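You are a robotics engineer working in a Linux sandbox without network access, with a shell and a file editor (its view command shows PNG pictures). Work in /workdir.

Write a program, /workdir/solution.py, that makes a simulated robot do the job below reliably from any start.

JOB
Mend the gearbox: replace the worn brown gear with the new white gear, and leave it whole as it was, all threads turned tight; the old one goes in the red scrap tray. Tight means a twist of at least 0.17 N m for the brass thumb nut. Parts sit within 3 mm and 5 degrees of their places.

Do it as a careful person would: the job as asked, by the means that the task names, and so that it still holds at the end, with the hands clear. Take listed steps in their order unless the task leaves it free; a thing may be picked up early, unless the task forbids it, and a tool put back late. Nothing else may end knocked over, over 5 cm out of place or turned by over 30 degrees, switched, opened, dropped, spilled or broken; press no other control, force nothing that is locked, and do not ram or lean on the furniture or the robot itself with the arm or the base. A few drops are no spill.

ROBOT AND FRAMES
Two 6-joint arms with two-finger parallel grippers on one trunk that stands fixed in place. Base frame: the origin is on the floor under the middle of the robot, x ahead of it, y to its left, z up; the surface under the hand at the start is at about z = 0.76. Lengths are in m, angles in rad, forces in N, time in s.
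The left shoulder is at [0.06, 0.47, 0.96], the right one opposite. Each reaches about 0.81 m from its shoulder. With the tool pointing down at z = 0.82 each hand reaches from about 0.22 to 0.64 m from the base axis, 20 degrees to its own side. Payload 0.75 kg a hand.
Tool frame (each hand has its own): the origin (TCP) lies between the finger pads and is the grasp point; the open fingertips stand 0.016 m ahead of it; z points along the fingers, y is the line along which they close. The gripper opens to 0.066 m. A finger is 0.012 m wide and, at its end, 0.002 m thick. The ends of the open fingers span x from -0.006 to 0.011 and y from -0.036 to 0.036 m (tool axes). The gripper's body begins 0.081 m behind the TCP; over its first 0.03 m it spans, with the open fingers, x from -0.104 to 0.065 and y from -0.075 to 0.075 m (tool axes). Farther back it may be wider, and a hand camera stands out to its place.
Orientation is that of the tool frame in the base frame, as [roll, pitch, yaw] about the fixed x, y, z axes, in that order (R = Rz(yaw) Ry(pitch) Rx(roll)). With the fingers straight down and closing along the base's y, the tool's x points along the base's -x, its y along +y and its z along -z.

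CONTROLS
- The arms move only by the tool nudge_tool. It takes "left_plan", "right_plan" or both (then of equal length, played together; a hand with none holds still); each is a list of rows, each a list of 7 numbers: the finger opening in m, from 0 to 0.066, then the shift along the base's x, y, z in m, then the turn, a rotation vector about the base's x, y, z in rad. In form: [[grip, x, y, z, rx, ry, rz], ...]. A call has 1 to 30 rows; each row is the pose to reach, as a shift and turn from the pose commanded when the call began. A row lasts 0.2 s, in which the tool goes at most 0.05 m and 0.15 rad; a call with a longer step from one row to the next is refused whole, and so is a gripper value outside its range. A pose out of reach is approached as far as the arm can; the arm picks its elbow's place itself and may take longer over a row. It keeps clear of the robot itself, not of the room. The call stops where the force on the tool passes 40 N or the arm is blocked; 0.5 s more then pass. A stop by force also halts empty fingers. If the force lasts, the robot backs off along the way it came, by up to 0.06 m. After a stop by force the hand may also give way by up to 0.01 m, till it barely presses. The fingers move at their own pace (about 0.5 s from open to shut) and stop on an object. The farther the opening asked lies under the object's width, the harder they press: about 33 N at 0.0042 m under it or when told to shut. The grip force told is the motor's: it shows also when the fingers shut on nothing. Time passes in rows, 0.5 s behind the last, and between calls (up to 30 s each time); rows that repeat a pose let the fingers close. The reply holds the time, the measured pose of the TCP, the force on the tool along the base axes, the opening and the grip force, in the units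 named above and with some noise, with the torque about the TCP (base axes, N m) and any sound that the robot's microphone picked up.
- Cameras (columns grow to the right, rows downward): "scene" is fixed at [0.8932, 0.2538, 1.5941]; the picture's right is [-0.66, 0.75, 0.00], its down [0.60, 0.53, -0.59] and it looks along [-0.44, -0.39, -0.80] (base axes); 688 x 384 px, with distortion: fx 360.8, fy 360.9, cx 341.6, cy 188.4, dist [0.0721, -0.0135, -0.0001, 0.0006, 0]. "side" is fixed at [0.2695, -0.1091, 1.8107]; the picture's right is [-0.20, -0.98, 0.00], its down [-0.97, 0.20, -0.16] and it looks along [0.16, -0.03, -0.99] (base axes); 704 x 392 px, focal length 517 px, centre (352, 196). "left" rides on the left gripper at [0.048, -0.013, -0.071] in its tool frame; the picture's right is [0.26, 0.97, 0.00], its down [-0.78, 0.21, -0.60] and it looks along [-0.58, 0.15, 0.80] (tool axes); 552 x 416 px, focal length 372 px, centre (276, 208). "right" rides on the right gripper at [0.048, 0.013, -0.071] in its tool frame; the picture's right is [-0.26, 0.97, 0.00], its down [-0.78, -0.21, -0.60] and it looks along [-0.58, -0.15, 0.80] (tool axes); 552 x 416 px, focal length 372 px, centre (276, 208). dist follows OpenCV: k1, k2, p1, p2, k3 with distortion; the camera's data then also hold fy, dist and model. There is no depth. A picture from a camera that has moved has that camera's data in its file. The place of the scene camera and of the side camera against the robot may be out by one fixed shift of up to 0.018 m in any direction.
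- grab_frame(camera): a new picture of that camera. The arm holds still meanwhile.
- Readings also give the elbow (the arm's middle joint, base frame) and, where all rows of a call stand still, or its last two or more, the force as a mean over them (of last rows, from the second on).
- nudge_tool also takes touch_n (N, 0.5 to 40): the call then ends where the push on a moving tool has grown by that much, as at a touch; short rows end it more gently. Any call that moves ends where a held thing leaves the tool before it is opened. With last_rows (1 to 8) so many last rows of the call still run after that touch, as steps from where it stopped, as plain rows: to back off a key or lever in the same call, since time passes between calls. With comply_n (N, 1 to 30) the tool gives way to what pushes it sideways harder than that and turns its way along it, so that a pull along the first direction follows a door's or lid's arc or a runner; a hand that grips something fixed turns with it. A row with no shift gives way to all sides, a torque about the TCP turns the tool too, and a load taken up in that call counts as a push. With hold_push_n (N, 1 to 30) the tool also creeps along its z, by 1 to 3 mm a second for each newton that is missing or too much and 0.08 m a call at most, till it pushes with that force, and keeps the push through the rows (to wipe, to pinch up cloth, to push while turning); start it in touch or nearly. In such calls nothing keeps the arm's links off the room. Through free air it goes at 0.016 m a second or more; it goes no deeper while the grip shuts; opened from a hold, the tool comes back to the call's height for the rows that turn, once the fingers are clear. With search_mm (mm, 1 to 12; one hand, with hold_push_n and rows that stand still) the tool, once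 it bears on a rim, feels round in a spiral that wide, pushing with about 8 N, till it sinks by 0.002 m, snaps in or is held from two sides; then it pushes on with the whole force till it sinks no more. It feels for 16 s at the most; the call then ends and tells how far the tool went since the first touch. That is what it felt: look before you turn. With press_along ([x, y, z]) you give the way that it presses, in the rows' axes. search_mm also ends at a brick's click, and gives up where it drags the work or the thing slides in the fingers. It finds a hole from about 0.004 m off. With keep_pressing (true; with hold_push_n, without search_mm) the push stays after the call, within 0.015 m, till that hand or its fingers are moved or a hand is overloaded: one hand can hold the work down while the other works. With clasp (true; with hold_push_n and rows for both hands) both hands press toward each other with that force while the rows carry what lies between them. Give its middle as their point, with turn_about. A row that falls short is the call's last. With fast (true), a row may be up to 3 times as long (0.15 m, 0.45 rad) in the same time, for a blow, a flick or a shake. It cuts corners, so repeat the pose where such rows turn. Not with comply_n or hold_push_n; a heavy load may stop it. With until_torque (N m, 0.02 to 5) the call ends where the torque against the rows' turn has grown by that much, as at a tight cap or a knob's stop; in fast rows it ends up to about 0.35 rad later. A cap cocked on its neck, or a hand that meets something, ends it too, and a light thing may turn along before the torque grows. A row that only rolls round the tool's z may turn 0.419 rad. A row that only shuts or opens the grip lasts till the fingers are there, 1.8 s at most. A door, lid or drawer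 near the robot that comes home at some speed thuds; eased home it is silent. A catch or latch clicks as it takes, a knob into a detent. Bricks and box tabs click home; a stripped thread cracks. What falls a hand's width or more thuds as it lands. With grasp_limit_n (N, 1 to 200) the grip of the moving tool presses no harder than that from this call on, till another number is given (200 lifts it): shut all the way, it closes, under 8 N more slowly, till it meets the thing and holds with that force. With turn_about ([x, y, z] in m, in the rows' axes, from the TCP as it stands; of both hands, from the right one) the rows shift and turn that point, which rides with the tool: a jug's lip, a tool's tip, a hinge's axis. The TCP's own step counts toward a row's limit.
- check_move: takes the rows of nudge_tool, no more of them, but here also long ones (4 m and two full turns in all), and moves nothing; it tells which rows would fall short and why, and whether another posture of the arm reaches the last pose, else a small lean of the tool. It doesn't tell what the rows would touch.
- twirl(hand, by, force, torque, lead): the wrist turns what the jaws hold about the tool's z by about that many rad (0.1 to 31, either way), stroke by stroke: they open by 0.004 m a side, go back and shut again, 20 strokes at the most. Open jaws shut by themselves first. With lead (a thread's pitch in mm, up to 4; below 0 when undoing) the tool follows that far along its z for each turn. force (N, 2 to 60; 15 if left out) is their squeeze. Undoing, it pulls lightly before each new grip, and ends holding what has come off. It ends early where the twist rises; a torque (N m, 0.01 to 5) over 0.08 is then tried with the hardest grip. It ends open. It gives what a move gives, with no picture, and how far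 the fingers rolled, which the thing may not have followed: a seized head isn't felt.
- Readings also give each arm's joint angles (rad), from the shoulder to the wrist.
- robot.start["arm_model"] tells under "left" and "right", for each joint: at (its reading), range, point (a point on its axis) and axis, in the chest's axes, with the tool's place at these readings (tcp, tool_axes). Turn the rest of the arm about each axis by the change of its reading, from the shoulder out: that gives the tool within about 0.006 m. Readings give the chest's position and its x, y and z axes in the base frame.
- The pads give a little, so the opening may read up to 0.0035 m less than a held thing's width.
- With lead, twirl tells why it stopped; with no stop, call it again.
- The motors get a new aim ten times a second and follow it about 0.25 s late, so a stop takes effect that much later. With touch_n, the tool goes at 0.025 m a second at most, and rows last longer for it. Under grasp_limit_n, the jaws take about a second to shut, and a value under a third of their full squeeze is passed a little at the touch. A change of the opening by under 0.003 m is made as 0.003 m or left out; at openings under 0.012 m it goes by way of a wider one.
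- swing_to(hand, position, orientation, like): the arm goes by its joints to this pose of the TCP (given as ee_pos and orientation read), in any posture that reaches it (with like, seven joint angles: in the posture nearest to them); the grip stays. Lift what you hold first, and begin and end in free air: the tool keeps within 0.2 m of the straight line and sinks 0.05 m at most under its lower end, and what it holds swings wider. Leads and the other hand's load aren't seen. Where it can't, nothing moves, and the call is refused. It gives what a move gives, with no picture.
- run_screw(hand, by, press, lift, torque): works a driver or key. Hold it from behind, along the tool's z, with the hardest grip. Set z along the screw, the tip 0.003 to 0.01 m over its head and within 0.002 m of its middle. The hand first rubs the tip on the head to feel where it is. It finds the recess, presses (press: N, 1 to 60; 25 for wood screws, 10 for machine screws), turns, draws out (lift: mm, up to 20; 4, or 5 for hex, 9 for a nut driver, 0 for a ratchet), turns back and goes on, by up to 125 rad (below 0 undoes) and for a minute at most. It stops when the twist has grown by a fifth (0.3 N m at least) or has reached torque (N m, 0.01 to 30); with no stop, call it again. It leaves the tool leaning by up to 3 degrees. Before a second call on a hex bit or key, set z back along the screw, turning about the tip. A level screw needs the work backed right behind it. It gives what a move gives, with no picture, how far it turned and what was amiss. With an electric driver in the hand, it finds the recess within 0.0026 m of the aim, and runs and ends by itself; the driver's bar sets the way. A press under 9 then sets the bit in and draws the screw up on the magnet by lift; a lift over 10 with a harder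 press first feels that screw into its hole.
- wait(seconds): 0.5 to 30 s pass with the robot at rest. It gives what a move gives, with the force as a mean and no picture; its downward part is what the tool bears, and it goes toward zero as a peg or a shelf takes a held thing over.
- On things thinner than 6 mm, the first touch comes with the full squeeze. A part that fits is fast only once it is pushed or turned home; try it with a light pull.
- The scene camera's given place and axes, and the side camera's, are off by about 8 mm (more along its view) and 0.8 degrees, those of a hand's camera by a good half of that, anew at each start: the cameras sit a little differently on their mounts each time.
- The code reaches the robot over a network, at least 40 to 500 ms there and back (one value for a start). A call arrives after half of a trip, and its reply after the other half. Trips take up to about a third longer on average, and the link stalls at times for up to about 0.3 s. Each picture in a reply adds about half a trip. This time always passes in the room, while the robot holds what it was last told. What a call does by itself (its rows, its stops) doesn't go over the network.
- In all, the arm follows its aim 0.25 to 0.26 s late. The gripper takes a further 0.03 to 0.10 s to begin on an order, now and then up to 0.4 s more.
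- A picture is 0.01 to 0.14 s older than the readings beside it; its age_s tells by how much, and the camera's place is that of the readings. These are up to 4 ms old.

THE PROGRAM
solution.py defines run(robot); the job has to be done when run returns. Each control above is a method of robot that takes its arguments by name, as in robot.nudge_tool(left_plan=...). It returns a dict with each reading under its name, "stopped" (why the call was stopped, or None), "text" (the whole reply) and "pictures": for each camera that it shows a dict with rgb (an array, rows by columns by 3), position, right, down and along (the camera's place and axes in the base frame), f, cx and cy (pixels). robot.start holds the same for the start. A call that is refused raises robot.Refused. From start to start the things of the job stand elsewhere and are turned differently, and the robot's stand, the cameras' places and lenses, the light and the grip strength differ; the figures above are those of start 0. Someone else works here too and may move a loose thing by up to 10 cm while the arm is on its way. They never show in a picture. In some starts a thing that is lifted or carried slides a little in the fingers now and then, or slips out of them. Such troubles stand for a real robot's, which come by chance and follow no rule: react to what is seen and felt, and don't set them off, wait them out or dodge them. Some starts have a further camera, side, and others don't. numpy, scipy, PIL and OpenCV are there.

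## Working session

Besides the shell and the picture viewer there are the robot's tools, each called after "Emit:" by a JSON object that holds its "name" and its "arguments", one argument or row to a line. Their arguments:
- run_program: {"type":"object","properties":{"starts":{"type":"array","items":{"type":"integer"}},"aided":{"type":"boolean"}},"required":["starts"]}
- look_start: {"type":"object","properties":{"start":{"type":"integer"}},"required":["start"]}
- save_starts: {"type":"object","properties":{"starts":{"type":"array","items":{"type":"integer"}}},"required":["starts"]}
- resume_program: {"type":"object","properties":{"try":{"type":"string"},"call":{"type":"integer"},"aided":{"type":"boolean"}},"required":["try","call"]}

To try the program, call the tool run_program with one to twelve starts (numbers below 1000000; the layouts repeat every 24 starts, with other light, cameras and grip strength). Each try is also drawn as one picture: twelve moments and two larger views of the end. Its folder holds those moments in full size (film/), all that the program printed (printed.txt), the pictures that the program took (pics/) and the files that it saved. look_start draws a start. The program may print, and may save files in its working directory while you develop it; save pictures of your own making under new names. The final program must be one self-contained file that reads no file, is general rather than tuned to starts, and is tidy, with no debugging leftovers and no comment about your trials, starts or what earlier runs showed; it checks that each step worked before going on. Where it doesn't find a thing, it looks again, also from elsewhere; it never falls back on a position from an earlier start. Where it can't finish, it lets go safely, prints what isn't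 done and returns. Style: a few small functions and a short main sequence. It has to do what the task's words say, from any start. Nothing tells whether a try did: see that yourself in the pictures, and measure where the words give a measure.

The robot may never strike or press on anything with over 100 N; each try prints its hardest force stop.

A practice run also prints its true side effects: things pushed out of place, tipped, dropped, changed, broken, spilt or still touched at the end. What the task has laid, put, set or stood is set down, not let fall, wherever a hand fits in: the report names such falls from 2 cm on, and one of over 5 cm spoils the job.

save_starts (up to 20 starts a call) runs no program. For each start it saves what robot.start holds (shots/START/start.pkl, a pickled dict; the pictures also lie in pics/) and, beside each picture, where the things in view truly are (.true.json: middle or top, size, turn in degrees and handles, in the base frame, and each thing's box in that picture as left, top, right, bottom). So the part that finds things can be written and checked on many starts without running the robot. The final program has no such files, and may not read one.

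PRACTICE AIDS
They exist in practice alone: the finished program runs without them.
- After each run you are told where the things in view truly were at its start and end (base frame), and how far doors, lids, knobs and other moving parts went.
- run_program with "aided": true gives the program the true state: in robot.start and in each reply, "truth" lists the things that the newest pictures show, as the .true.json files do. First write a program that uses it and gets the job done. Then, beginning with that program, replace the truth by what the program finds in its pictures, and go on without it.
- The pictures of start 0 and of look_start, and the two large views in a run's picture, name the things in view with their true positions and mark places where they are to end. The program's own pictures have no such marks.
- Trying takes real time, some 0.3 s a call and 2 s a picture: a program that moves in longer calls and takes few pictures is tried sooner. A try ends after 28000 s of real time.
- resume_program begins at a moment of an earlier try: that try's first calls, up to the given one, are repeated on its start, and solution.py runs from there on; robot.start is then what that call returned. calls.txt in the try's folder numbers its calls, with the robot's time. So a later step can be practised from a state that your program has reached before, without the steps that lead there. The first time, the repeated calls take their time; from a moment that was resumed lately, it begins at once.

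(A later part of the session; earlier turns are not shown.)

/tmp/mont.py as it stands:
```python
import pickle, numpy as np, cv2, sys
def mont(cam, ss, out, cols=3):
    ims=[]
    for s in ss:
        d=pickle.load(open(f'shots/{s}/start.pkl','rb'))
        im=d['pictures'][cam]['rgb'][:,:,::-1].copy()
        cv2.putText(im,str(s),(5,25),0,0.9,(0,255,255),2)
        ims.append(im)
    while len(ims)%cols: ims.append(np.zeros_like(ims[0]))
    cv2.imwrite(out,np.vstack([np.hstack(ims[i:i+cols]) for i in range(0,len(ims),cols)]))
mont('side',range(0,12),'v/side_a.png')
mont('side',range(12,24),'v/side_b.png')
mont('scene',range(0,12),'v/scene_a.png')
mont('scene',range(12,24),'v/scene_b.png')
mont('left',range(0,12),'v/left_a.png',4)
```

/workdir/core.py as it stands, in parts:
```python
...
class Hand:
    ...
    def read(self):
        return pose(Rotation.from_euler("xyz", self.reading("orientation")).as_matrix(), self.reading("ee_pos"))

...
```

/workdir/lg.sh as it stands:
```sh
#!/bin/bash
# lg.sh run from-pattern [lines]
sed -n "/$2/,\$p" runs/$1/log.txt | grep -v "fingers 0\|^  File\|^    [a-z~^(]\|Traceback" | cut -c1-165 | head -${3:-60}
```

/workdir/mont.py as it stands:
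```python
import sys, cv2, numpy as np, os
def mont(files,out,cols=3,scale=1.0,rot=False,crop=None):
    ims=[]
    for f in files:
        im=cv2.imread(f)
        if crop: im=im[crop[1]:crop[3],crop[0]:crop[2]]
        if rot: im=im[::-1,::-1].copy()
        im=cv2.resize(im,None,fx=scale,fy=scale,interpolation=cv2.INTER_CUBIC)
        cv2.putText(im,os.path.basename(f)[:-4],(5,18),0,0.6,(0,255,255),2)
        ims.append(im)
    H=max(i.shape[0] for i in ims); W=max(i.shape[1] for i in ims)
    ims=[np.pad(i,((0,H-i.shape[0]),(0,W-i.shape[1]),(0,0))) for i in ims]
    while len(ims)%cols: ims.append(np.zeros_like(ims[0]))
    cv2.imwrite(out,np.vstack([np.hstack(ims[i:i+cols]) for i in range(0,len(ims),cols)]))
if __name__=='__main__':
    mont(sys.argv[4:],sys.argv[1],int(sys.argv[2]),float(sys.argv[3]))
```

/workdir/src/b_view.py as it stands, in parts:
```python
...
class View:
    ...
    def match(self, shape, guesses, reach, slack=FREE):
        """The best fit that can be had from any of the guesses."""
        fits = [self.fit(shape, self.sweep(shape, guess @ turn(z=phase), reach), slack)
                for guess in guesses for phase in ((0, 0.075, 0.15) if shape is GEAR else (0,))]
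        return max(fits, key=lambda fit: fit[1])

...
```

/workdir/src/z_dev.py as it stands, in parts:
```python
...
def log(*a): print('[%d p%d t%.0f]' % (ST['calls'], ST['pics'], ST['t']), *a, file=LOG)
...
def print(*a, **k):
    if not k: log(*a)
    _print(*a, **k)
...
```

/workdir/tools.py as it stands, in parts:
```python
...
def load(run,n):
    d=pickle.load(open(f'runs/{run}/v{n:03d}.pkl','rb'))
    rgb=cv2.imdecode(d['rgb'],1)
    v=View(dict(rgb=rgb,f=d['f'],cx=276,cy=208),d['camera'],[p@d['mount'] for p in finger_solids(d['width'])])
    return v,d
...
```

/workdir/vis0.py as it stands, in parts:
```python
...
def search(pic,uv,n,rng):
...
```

View /workdir/v/a.png

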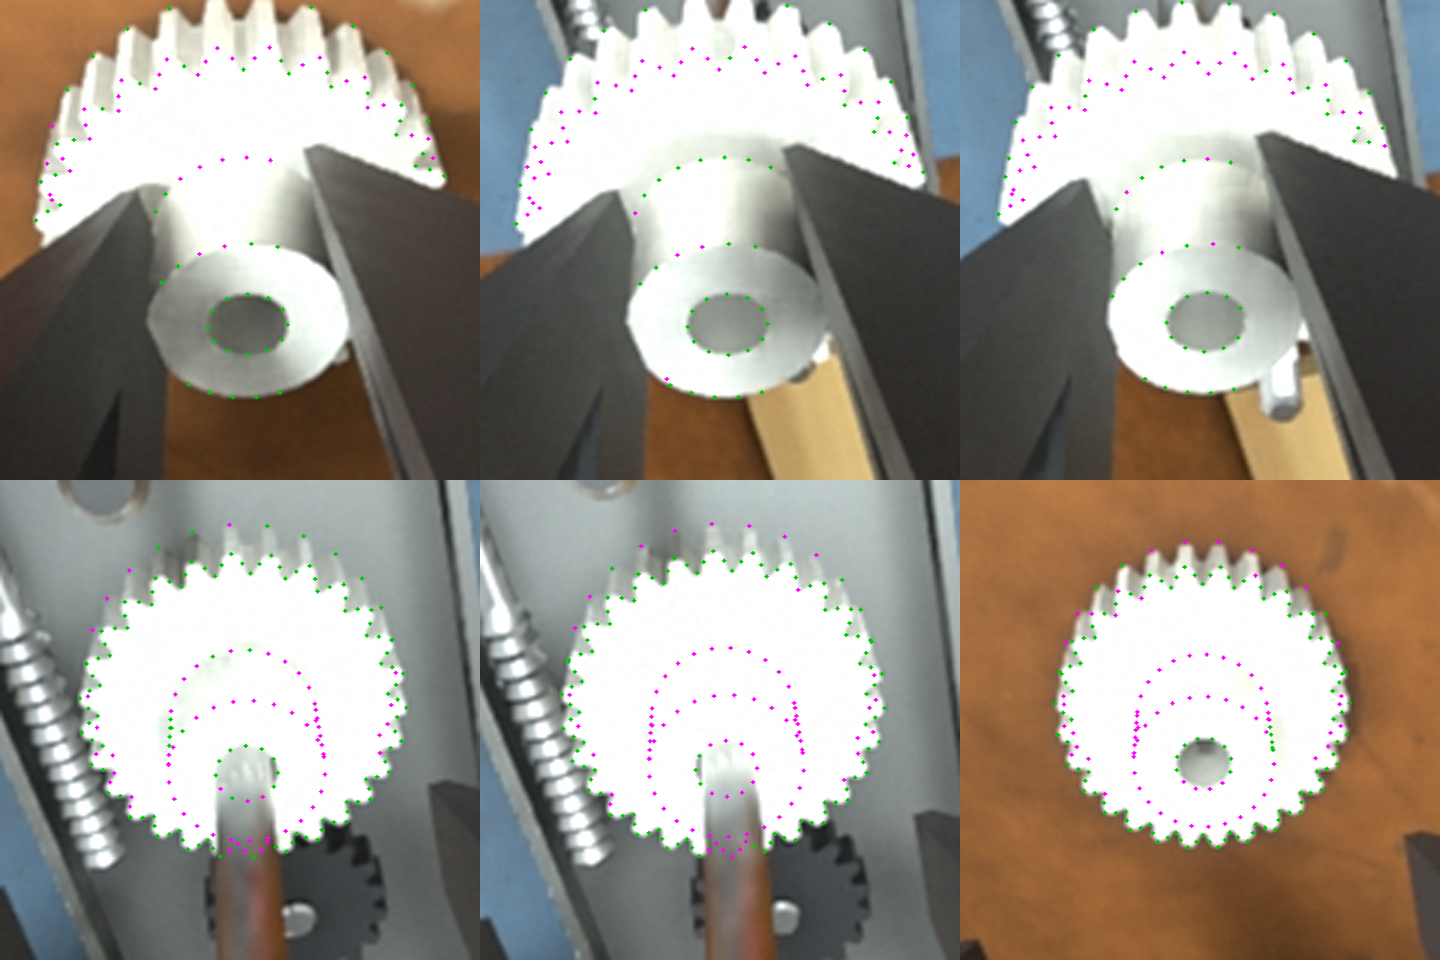

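```bash
cd /workdir; cat > /tmp/nz.py <<'E'
import re,glob,sys
for f in sorted(glob.glob('runs/02[56]_*/log.txt')):
    L=open(f).read().split('STEP ')
    out=[]
    for s in L:
        if re.match(r'[34] take_off',s):
            z=[]; last=None
            for l in s.split('\n'):
                m=re.search(r'ON PIN thumb nut \[(.*?)\] (\S+)',l)
                if m: last=float(m.group(1).split()[2])
                if "send {'grasp_limit_n': 15}" in l: z.append(last)
                if 'Setback' in l: z.append(-9); break
            z.append(last)
            t=re.findall(r'grip . G \[.*?\] z\[(.*?)\]',s)
            out.append(' '.join('%.1f'%x for x in z[-5:])+' n%d'%len(z)+' lean %.0f'%max(abs(float(x)) for x in t[0].split()))
    print(f[5:-8],' | '.join(out))
E
python /tmp/nz.py; ./lg.sh 026_start102 "STEP 4" 200 | tail -n +95 | head -30 | sed 's/  */ /g'
```

```text
025_start11 4.1 4.8 5.7 6.6 6.7 n9 lean 0 | 4.3 5.0 5.9 6.7 6.2 n10 lean 6
025_start12 3.0 4.2 5.0 6.3 6.4 n8 lean 0 | 2.7 4.4 4.6 5.7 6.3 n8 lean 0
025_start13 4.1 4.7 5.3 6.5 6.7 n9 lean 0 | 3.9 4.3 5.1 5.9 6.3 n9 lean 10
025_start14 3.6 5.1 4.8 6.5 6.2 n9 lean 0 | 3.6 4.5 5.3 6.8 6.5 n9 lean 0
025_start15 4.0 4.9 5.8 6.5 6.3 n9 lean 0 | 5.3 4.4 5.8 6.5 6.2 n10 lean 10
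025_start16 3.6 4.6 4.6 6.0 6.4 n9 lean 0 | 4.0 4.7 5.2 6.2 6.9 n9 lean 5
025_start17 3.5 4.5 5.4 6.6 6.2 n9 lean 0 | 3.3 4.2 4.8 5.8 5.7 n9 lean 3
025_start19 3.2 4.3 5.2 6.2 6.9 n8 lean 0 | 4.8 6.1 6.6 7.1 7.2 n10 lean 0
025_start20 3.6 4.6 5.5 6.0 5.9 n9 lean 0 | 5.3 5.5 6.4 6.3 6.4 n10 lean 10
025_start21 4.3 4.5 5.9 6.8 6.6 n9 lean 0 | 3.4 4.2 5.1 6.1 6.9 n9 lean 8
025_start22 4.1 4.7 6.0 6.7 6.8 n9 lean 5 | 4.2 5.0 6.0 6.6 6.7 n9 lean 0
025_start23 4.1 5.2 5.7 6.5 6.4 n9 lean 0 | 4.1 4.7 6.2 7.2 6.1 n9 lean 11
026_start100 5.0 5.8 6.3 7.1 7.5 n9 lean 0 | 4.5 5.1 6.0 7.3 7.1 n9 lean 0
026_start101 2.8 3.7 5.0 5.7 6.8 n8 lean 0 | 4.0 5.1 6.0 6.5 6.4 n9 lean 12
026_start102 2.8 3.9 4.8 6.4 6.6 n8 lean 2 | 4.1 6.1 6.9 -9.0 5.5 n10 lean 12
026_start103 
026_start104 3.4 4.0 5.2 6.2 5.9 n9 lean 0 | 3.5 4.1 5.2 6.0 5.9 n9 lean 0
026_start105 2.5 4.2 4.8 5.9 6.1 n8 lean 0 | 4.3 5.5 5.3 6.9 6.8 n9 lean 8
026_start106 5.1 6.0 6.7 -9.0 6.7 n10 lean 0 | 3.8 4.5 5.5 6.7 6.9 n9 lean 0
026_start107 3.9 4.7 6.0 6.5 6.8 n9 lean 0 | 3.2 4.6 5.2 5.8 6.1 n9 lean 6
026_start114 2.3 3.6 3.8 5.7 6.5 n8 lean 2 | 4.2 4.7 5.8 -9.0 4.7 n10 lean 12
026_start120 3.4 4.2 4.9 5.8 6.6 n9 lean 0 | 3.8 5.0 5.7 6.4 6.2 n9 lean 8
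026_start121 4.2 4.7 6.0 6.8 6.8 n9 lean 6 | 2.6 3.6 4.4 5.9 6.2 n8 lean 0
026_start122 3.7 5.2 6.2 6.8 6.7 n9 lean 0 | 3.8 5.1 6.0 6.7 7.0 n9 lean 2
[252 p69 t506] track box 0.93 at [465.7 -29. 843.8] yaw -80.9 
[252 p69 t506] match NUT 0.46 at [457.6 16.1 846. ] tilt 0.0 yaw -80.9
[252 p69 t506] ON PIN thumb nut [ 0.2 -0.86 2.13] 0.46 tilt 0.0
[255 p70 t514] spot thumb nut 0.41 at [422. 25.2 770. ] tilt 2.2
[257 p71 t517] spot thumb nut 0.45 at [629.9 151.5 764.1] tilt 1.4
[259 p72 t521] spot thumb nut 0.30 at [348.7 411.1 753.6] tilt 2.1
[262 p73 t528] spot thumb nut 0.42 at [447.4 46.6 766.9] tilt 0.5
[265 p74 t536] spot thumb nut 0.46 at [634.7 337. 754.7] tilt 1.5
[267 p75 t540] spot thumb nut 0.39 at [ 514.8 -134.4 765. ] tilt 1.7
[269 p76 t544] spot thumb nut 0.48 at [500.7 466.7 766.7] tilt 1.4
[272 p77 t551] spot thumb nut 0.44 at [ 470.9 -151.8 775. ] tilt 2.8
[275 p78 t557] spot thumb nut 0.48 at [601.7 510.1 750.2] tilt 2.7
[278 p79 t564] spot thumb nut 0.50 at [ 514.6 -115.7 773.2] tilt 4.3
[281 p80 t570] spot thumb nut 0.29 at [541.1 698.8 755.5] tilt 1.3
[284 p81 t576] spot thumb nut 0.41 at [ 276.7 -193. 765.1] tilt 4.7
[287 p82 t582] spot thumb nut 0.54 at [592.6 748.4 766.2] tilt 1.3
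[290 p83 t588] spot thumb nut 0.50 at [ 588.8 -353.1 770.3] tilt 1.0
[292 p84 t592] spot thumb nut 0.35 at [ 479.8 -596.4 758.7] tilt 1.0
[294 p85 t595] spot thumb nut 0.42 at [ 606. -453.6 754. ] tilt 0.7
[296 p86 t598] spot thumb nut 0.33 at [ 466.4 -743.2 766.6] tilt 1.3
[298 p87 t601] spot thumb nut 0.46 at [ 600.6 -682.1 769.1] tilt 1.1
[298 p87 t601] Setback: the thumb nut can't be found
[299 p87 t603] grip r W [ 435.7 -619.4 913.9] z[-0.5 0.2] F[-5. 1.4 1. ] w65.5 ff 0.0
[300 p87 t606] line miss [ 2.6 -1.1 1.1] r W [ 438.3 -620.5 955. ] z[-0.4 0.3] F[-0.2 -0.2 -5.3] w65.5
[302 p88 t611] track box 0.94 at [466.1 -28.7 843.9] tilt 0.0 yaw -80.9
[304 p89 t613] track box 0.94 at [466.2 -28.5 843.9] yaw -80.7 
[304 p89 t613] match NUT 0.45 at [458.1 16.3 846.4] tilt 0.0 yaw -80.7
[304 p89 t613] ON PIN thumb nut [ 0.42 -0.72 2.49] 0.45 tilt 0.0
[307 p90 t621] spot thumb nut 0.42 at [404.5 42.3 752.5] tilt 3.1
[309 p91 t624] spot thumb nut 0.47 at [637.7 149.8 757.2] tilt 2.1
```

```bash
cd /workdir; cat > /tmp/nl.py <<'E'
import re,glob,sys
for f in sorted(glob.glob('runs/02[456]_*/log.txt')):
    L=open(f).read().split('STEP ')
    for s in L:
        if re.match(r'[34] take_off',s):
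            ls=s.split('\n')
            for i,l in enumerate(ls):
                if 'grip' in l and re.search(r'ff [23]\d',l):
                    nx=[x for x in ls[i+1:i+6] if 'line miss' in x]
                    if nx:
                        m=re.search(r'line miss \[(.*?)\].*F\[(.*?)\]',nx[0]); dz=float(m.group(1).split()[2])
                        if dz<-2.5 or '026' in f: print(f[5:-8],s[0],'%.1f'%dz,m.group(2).split()[2],end=' ; ')
E
python /tmp/nl.py
```

```text
025_start13 3 -2.6 -5.1 ; 025_start14 3 -7.5 -18. ; 025_start16 3 -7.2 -20.2 ; 025_start20 4 -5.5 -16. ; 025_start20 4 -4.8 -5.6 ; 026_start100 3 -7.8 -18.2 ; 026_start100 3 4.2 -5. ; 026_start100 4 1.9 -5.5 ; 026_start101 3 -1.3 -6.6 ; 026_start101 4 1.4 -4.4 ; 026_start102 3 1.9 -3.5 ; 026_start104 3 4.5 -5.8 ; 026_start104 4 3.9 -5.6 ; 026_start105 3 3.5 -5.8 ; 026_start105 4 -6.8 -14.3 ; 026_start105 4 4.1 -5.4 ; 026_start106 3 3.4 -6.1 ; 026_start106 4 3.1 -5.8 ; 026_start107 3 4.4 -5.1 ; 026_start107 4 4.2 -3.6 ; 026_start114 3 -2.9 -6.8 ; 026_start120 3 6.9 -2.2 ; 026_start120 4 1.6 -3.1 ; 026_start121 3 2.7 -4.4 ; 026_start121 4 1.8 -5.1 ; 026_start122 3 3.5 -5.5 ; 026_start122 4 1.2 -4.1 ; 
```

```bash
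cd /workdir; grep -l "slipped" runs/*/log.txt; for r in $(grep -l "slipped" runs/*/log.txt); do n=$(grep -n "slipped" $r | head -1 | cut -d: -f1); echo $r; sed -n "$((n-5)),$((n))p" $r | sed 's/  */ /g' | cut -c1-200; done; grep -h "STOP" runs/02[56]*/log.txt | sed 's/.*STOP//; s/[0-9.]\+/N/g' | sort | uniq -c | sort -rn | head
```

```text
runs/025_start19/log.txt
runs/026_start106/log.txt
runs/025_start19/log.txt
[459 p148 t904] grip l W [337.5 226.4 781.1] z[-0.2 0.2] F[0.9 1.5 3.1] w24.0 ff 32.5
[460 p149 t904] fit NUT 0.71 at [337.2 226.4 757.8] tilt 0.1 yaw 0.0
[460 p149 t904] hold [ 0.12 -0.16 23.36] tilt [0.23 0.02]
[461 p149 t907] line miss [ 0.7 -1. 0.1] l W [338.2 225.5 801.3] z[ 0. -0.] F[-1.2 1.3 -6.5] w24.0
[462 p149 t910] STOP stopped in row 6 (left hand): the held thing left the tool; the commanded pose is now the measured one
[462 p149 t910] Setback: the thumb nut slipped out of the fingers
runs/026_start106/log.txt
[159 p49 t326] hold [-0.66 -0.01 25.93] tilt [-0.12 0.16]
[160 p49 t328] line miss [3.3 2.5 3.4] r G [44.3 3.1 43.8] z[-0.6 0.7] F[-0.2 0.3 -6.1] w24.0
[161 p49 t330] line miss [-0.1 -0.9 -1.5] r G [47.3 -0.8 48.4] z[ 0.1 -0.1] F[ 4.3 3. -3.7] w24.0
[161 p49 t330] spot thumb nut [ 347. -389. 760.]
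[162 p49 t333] STOP stopped in row 5 (right hand): the held thing left the tool; the commanded pose is now the measured one
[162 p49 t333] Setback: the thumb nut slipped out of the fingers
     72  stopped in row N (right hand): the torque grew by the amount asked; the commanded pose is now the measured one
     19  stopped in row N (left hand): the torque grew by the amount asked; the commanded pose is now the measured one
     17  stopped in row N (right hand): it sank and bears again, or is held from two sides; the commanded pose is now the measured one
      7  stopped in row N (right hand): the force on the tool passed its limit at N N (the readings are from after the stop); the commanded pose is now the me
      3  stopped in row N (right hand): the held thing left the tool; the commanded pose is now the measured one
      1  stopped in row N (right hand): the force on the tool passed its limit at N N (the readings are from after the stop); the commanded pose is now the m
      1  stopped in row N (left hand): the held thing left the tool; the commanded pose is now the measured one
      1  stopped in row N (left hand): it sank and bears again, or is held from two sides; the commanded pose is now the measured one
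```

```bash
cd /workdir; python mont.py v/a.png 3 0.9 runs/026_start100/chart.png runs/026_start101/chart.png runs/026_start104/chart.png runs/026_start105/chart.png runs/026_start107/chart.png runs/026_start114/chart.png runs/026_start120/chart.png runs/026_start121/chart.png runs/026_start122/chart.png; ls runs/026_start100/film; ls shots | head -30 | tr '\n' ' '; python - <<'E'
import json,glob,collections
c=collections.defaultdict(list)
for f in glob.glob('/workdir/shots/*/pics/*scene*.true.json'):
    d=json.load(open(f))
    d=d if isinstance(d,list) else d.get('things',d)
    for t in d:
        c[t['name']].append(t.get('size'))
for k,v in c.items(): print(k,len(v),v[0])
E
```

```text
00_0s.png
01_45s.png
02_89s.png
03_131s.png
04_190s.png
05_266s.png
06_373s.png
07_522s.png
08_720s.png
09_847s.png
10_991s.png
11_1139s.png
0 1 10 11 12 13 14 15 16 17 18 19 2 20 21 22 23 24 25 26 27 28 29 3 30 31 32 33 34 35 motor on its service plate 40 [0.28, 0.12, 0.116]
new white gear 40 [0.035, 0.035, 0.021]
gearbox cover 40 [0.115, 0.056, 0.03]
brass thumb nut 80 [0.025, 0.025, 0.019]
pull knob 40 [0.022, 0.022, 0.026]
red scrap tray 80 [0.1, 0.1]
service board 36 [0.22, 0.25, 0.017]
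red motor lead 2 None
leaflet 8 [0.42, 0.193, 0.265]
upper loop-side guard clip 8 None
test block lid 2 None
new white capacitor 2 [0.045, 0.02, 0.018]
quick-connect test block 2 [0.08, 0.12, 0.042]
new black capacitor 2 [0.045, 0.02, 0.018]
capacitor meter 1 [0.1, 0.18, 0.046]
```

```bash
cd /workdir; grep -B3 -A3 "held thing left" runs/02[56]*/log.txt | grep -v "start19\|start106" | sed 's/  */ /g; s/runs.//; s/.log.txt//' | cut -c1-190
```

```text
025_start15-[238 p67 t404] match NUT 0.63 at [545.6 -92.7 849.4] tilt 0.0 yaw -99.5
025_start15-[238 p67 t404] ON PIN thumb nut [ 0.87 -0.96 5.27] 0.63
025_start15-[239 p67 t407] NUT 5.27 [-1.73 -1.36 -2.5 ] [-0.47 0.4 -0.23]
025_start15:[240 p67 t410] STOP stopped in row 6 (right hand): the held thing left the tool; the commanded pose is now the measured one
025_start15-[240 p67 t410] send {'grasp_limit_n': 15} r G [-56.7 -16.4 32.9] z[-10.9 8.3] F[6. 5.3 0.1] w0.0 M[-0.12 0.08 0.06] q6 0.80
025_start15-[241 p67 t412] grip r G [-58.6 -18.3 33.1] z[-11. 8.3] F[4.4 4.3 1.3] w45.5 ff 0.1
025_start15-[242 p67 t414] line miss [2. 2. 2.3] r G [-60.9 -16.7 60.4] z[-11.3 8.3] F[-0.9 -0.6 -5.2] w45.5
--
--
026_start102-[178 p56 t349] match NUT 0.67 at [458. 15.5 844.8] tilt 0.0 yaw -80.8
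026_start102-[178 p56 t349] ON PIN thumb nut [ 0.89 -1.39 1.17] 0.67 tilt 0.0
026_start102-[179 p56 t352] NUT 1.17 [-2.17 1.99 -1.02] [-0.08 0.05 0.69]
026_start102:[180 p56 t357] STOP stopped in row 16 (right hand): the held thing left the tool; the commanded pose is now the measured one
026_start102-[180 p56 t357] send {'grasp_limit_n': 15} r G [-36.1 7.5 37.3] z[-11.6 14.1] F[9.5 9.4 2. ] w0.0 M[ 0. -0.09 0.09] q6 -2.68
026_start102-[181 p56 t359] grip r G [-36.2 6.6 37.3] z[-11.6 13.9] F[4.3 3.5 1.3] w46.0 ff 0.1
026_start102-[182 p56 t362] line miss [1.2 2.4 2.6] r G [-38.5 8.2 65. ] z[-11.8 14. ] F[ 0.1 -1.3 -5.5] w46.0
--
```

View /workdir/v/a.png

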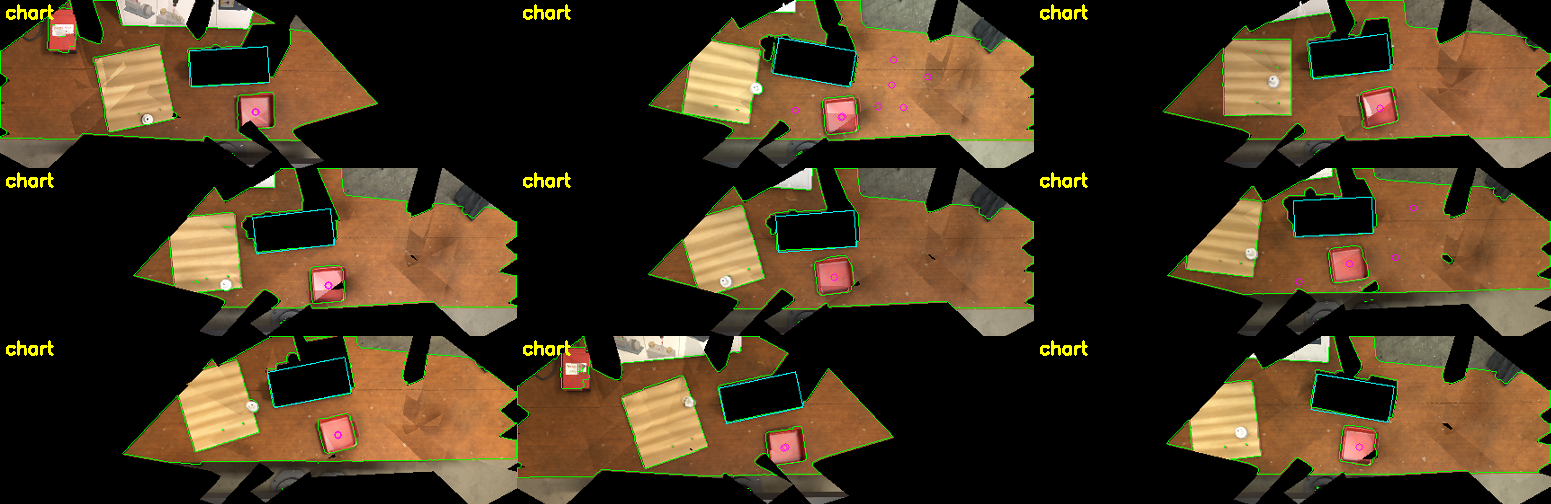

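```bash
cd /workdir; grep -c "passed its limit\|blocked" runs/02[456]*/log.txt | grep -v ":0"; grep -B2 -A1 "passed its limit" runs/02[456]*/log.txt | grep -v start106 | sed 's/  */ /g; s/runs.//; s/.log.txt//' | cut -c1-230; grep -h "STOP" runs/0*/log.txt | sed 's/.*STOP//; s/[0-9.]\+/N/g; s/(.* hand)//' | cut -c1-90| sort | uniq -c | sort -rn | head -12; grep -h "hold_push_n': 2[26]\|hold_push_n': 30" runs/026*/log.txt | sed 's/.*hold_push_n/n/; s/press_along.*z\[/z[/' | cut -c1-70
```

```text
runs/026_start106/log.txt:8
--
--
--
--
--
    103  stopped in row N : the torque grew by the amount asked; the commanded pose is now the mea
     28  stopped in row N : it sank and bears again, or is held from two sides; the commanded pose
     18  stopped in row N : the held thing left the tool; the commanded pose is now the measured o
     15  stopped in row N : the force on the tool changed by as much as was asked; the commanded p
     12  stopped in row N : the force on the tool passed its limit at N N (the readings are from a
      8  stopped in row N : the arm was blocked; the commanded pose is now the measured one
      3  stopped in row N : the arm was blocked (hand on something outside); the commanded pose is
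      2  the twist at the wrist rose to the torque asked for
      2  the grip shut on nothing
      2  the arm has no room for the strokes
n': 22, 'z[0.3 0.8] F[-3.   2.  23.4] w20.2 M[ 0.23  0.42 -0.03] q6 0.
n': 22, 'z[-0.2  0.9] F[-1.8 -2.  24.7] w20.3 M[-0.23  0.59  0.03] q6 
n': 22, 'z[-4.2  1.4] F[-0.8 -1.9 25.1] w20.4 M[-0.45  0.44  0.02] q6 
n': 22, 'z[0.1 0.4] F[-6.4 -7.2 24.1] w20.0 M[-0.37  0.67  0.11] q6 -0
n': 22, 'z[-7.2  1.2] F[-1.7 -2.8 24.7] w20.3 M[-0.33  0.56 -0.09] q6 
n': 22, 'z[0.9 0.2] F[-0.8  1.4 24. ] w20.3 M[0.43 0.38 0.02] q6 0.61
n': 22, 'z[ 0.1 -0.4] F[-4.1 -3.4 25.2] w19.7 M[-0.2   0.56  0.11] q6 
```

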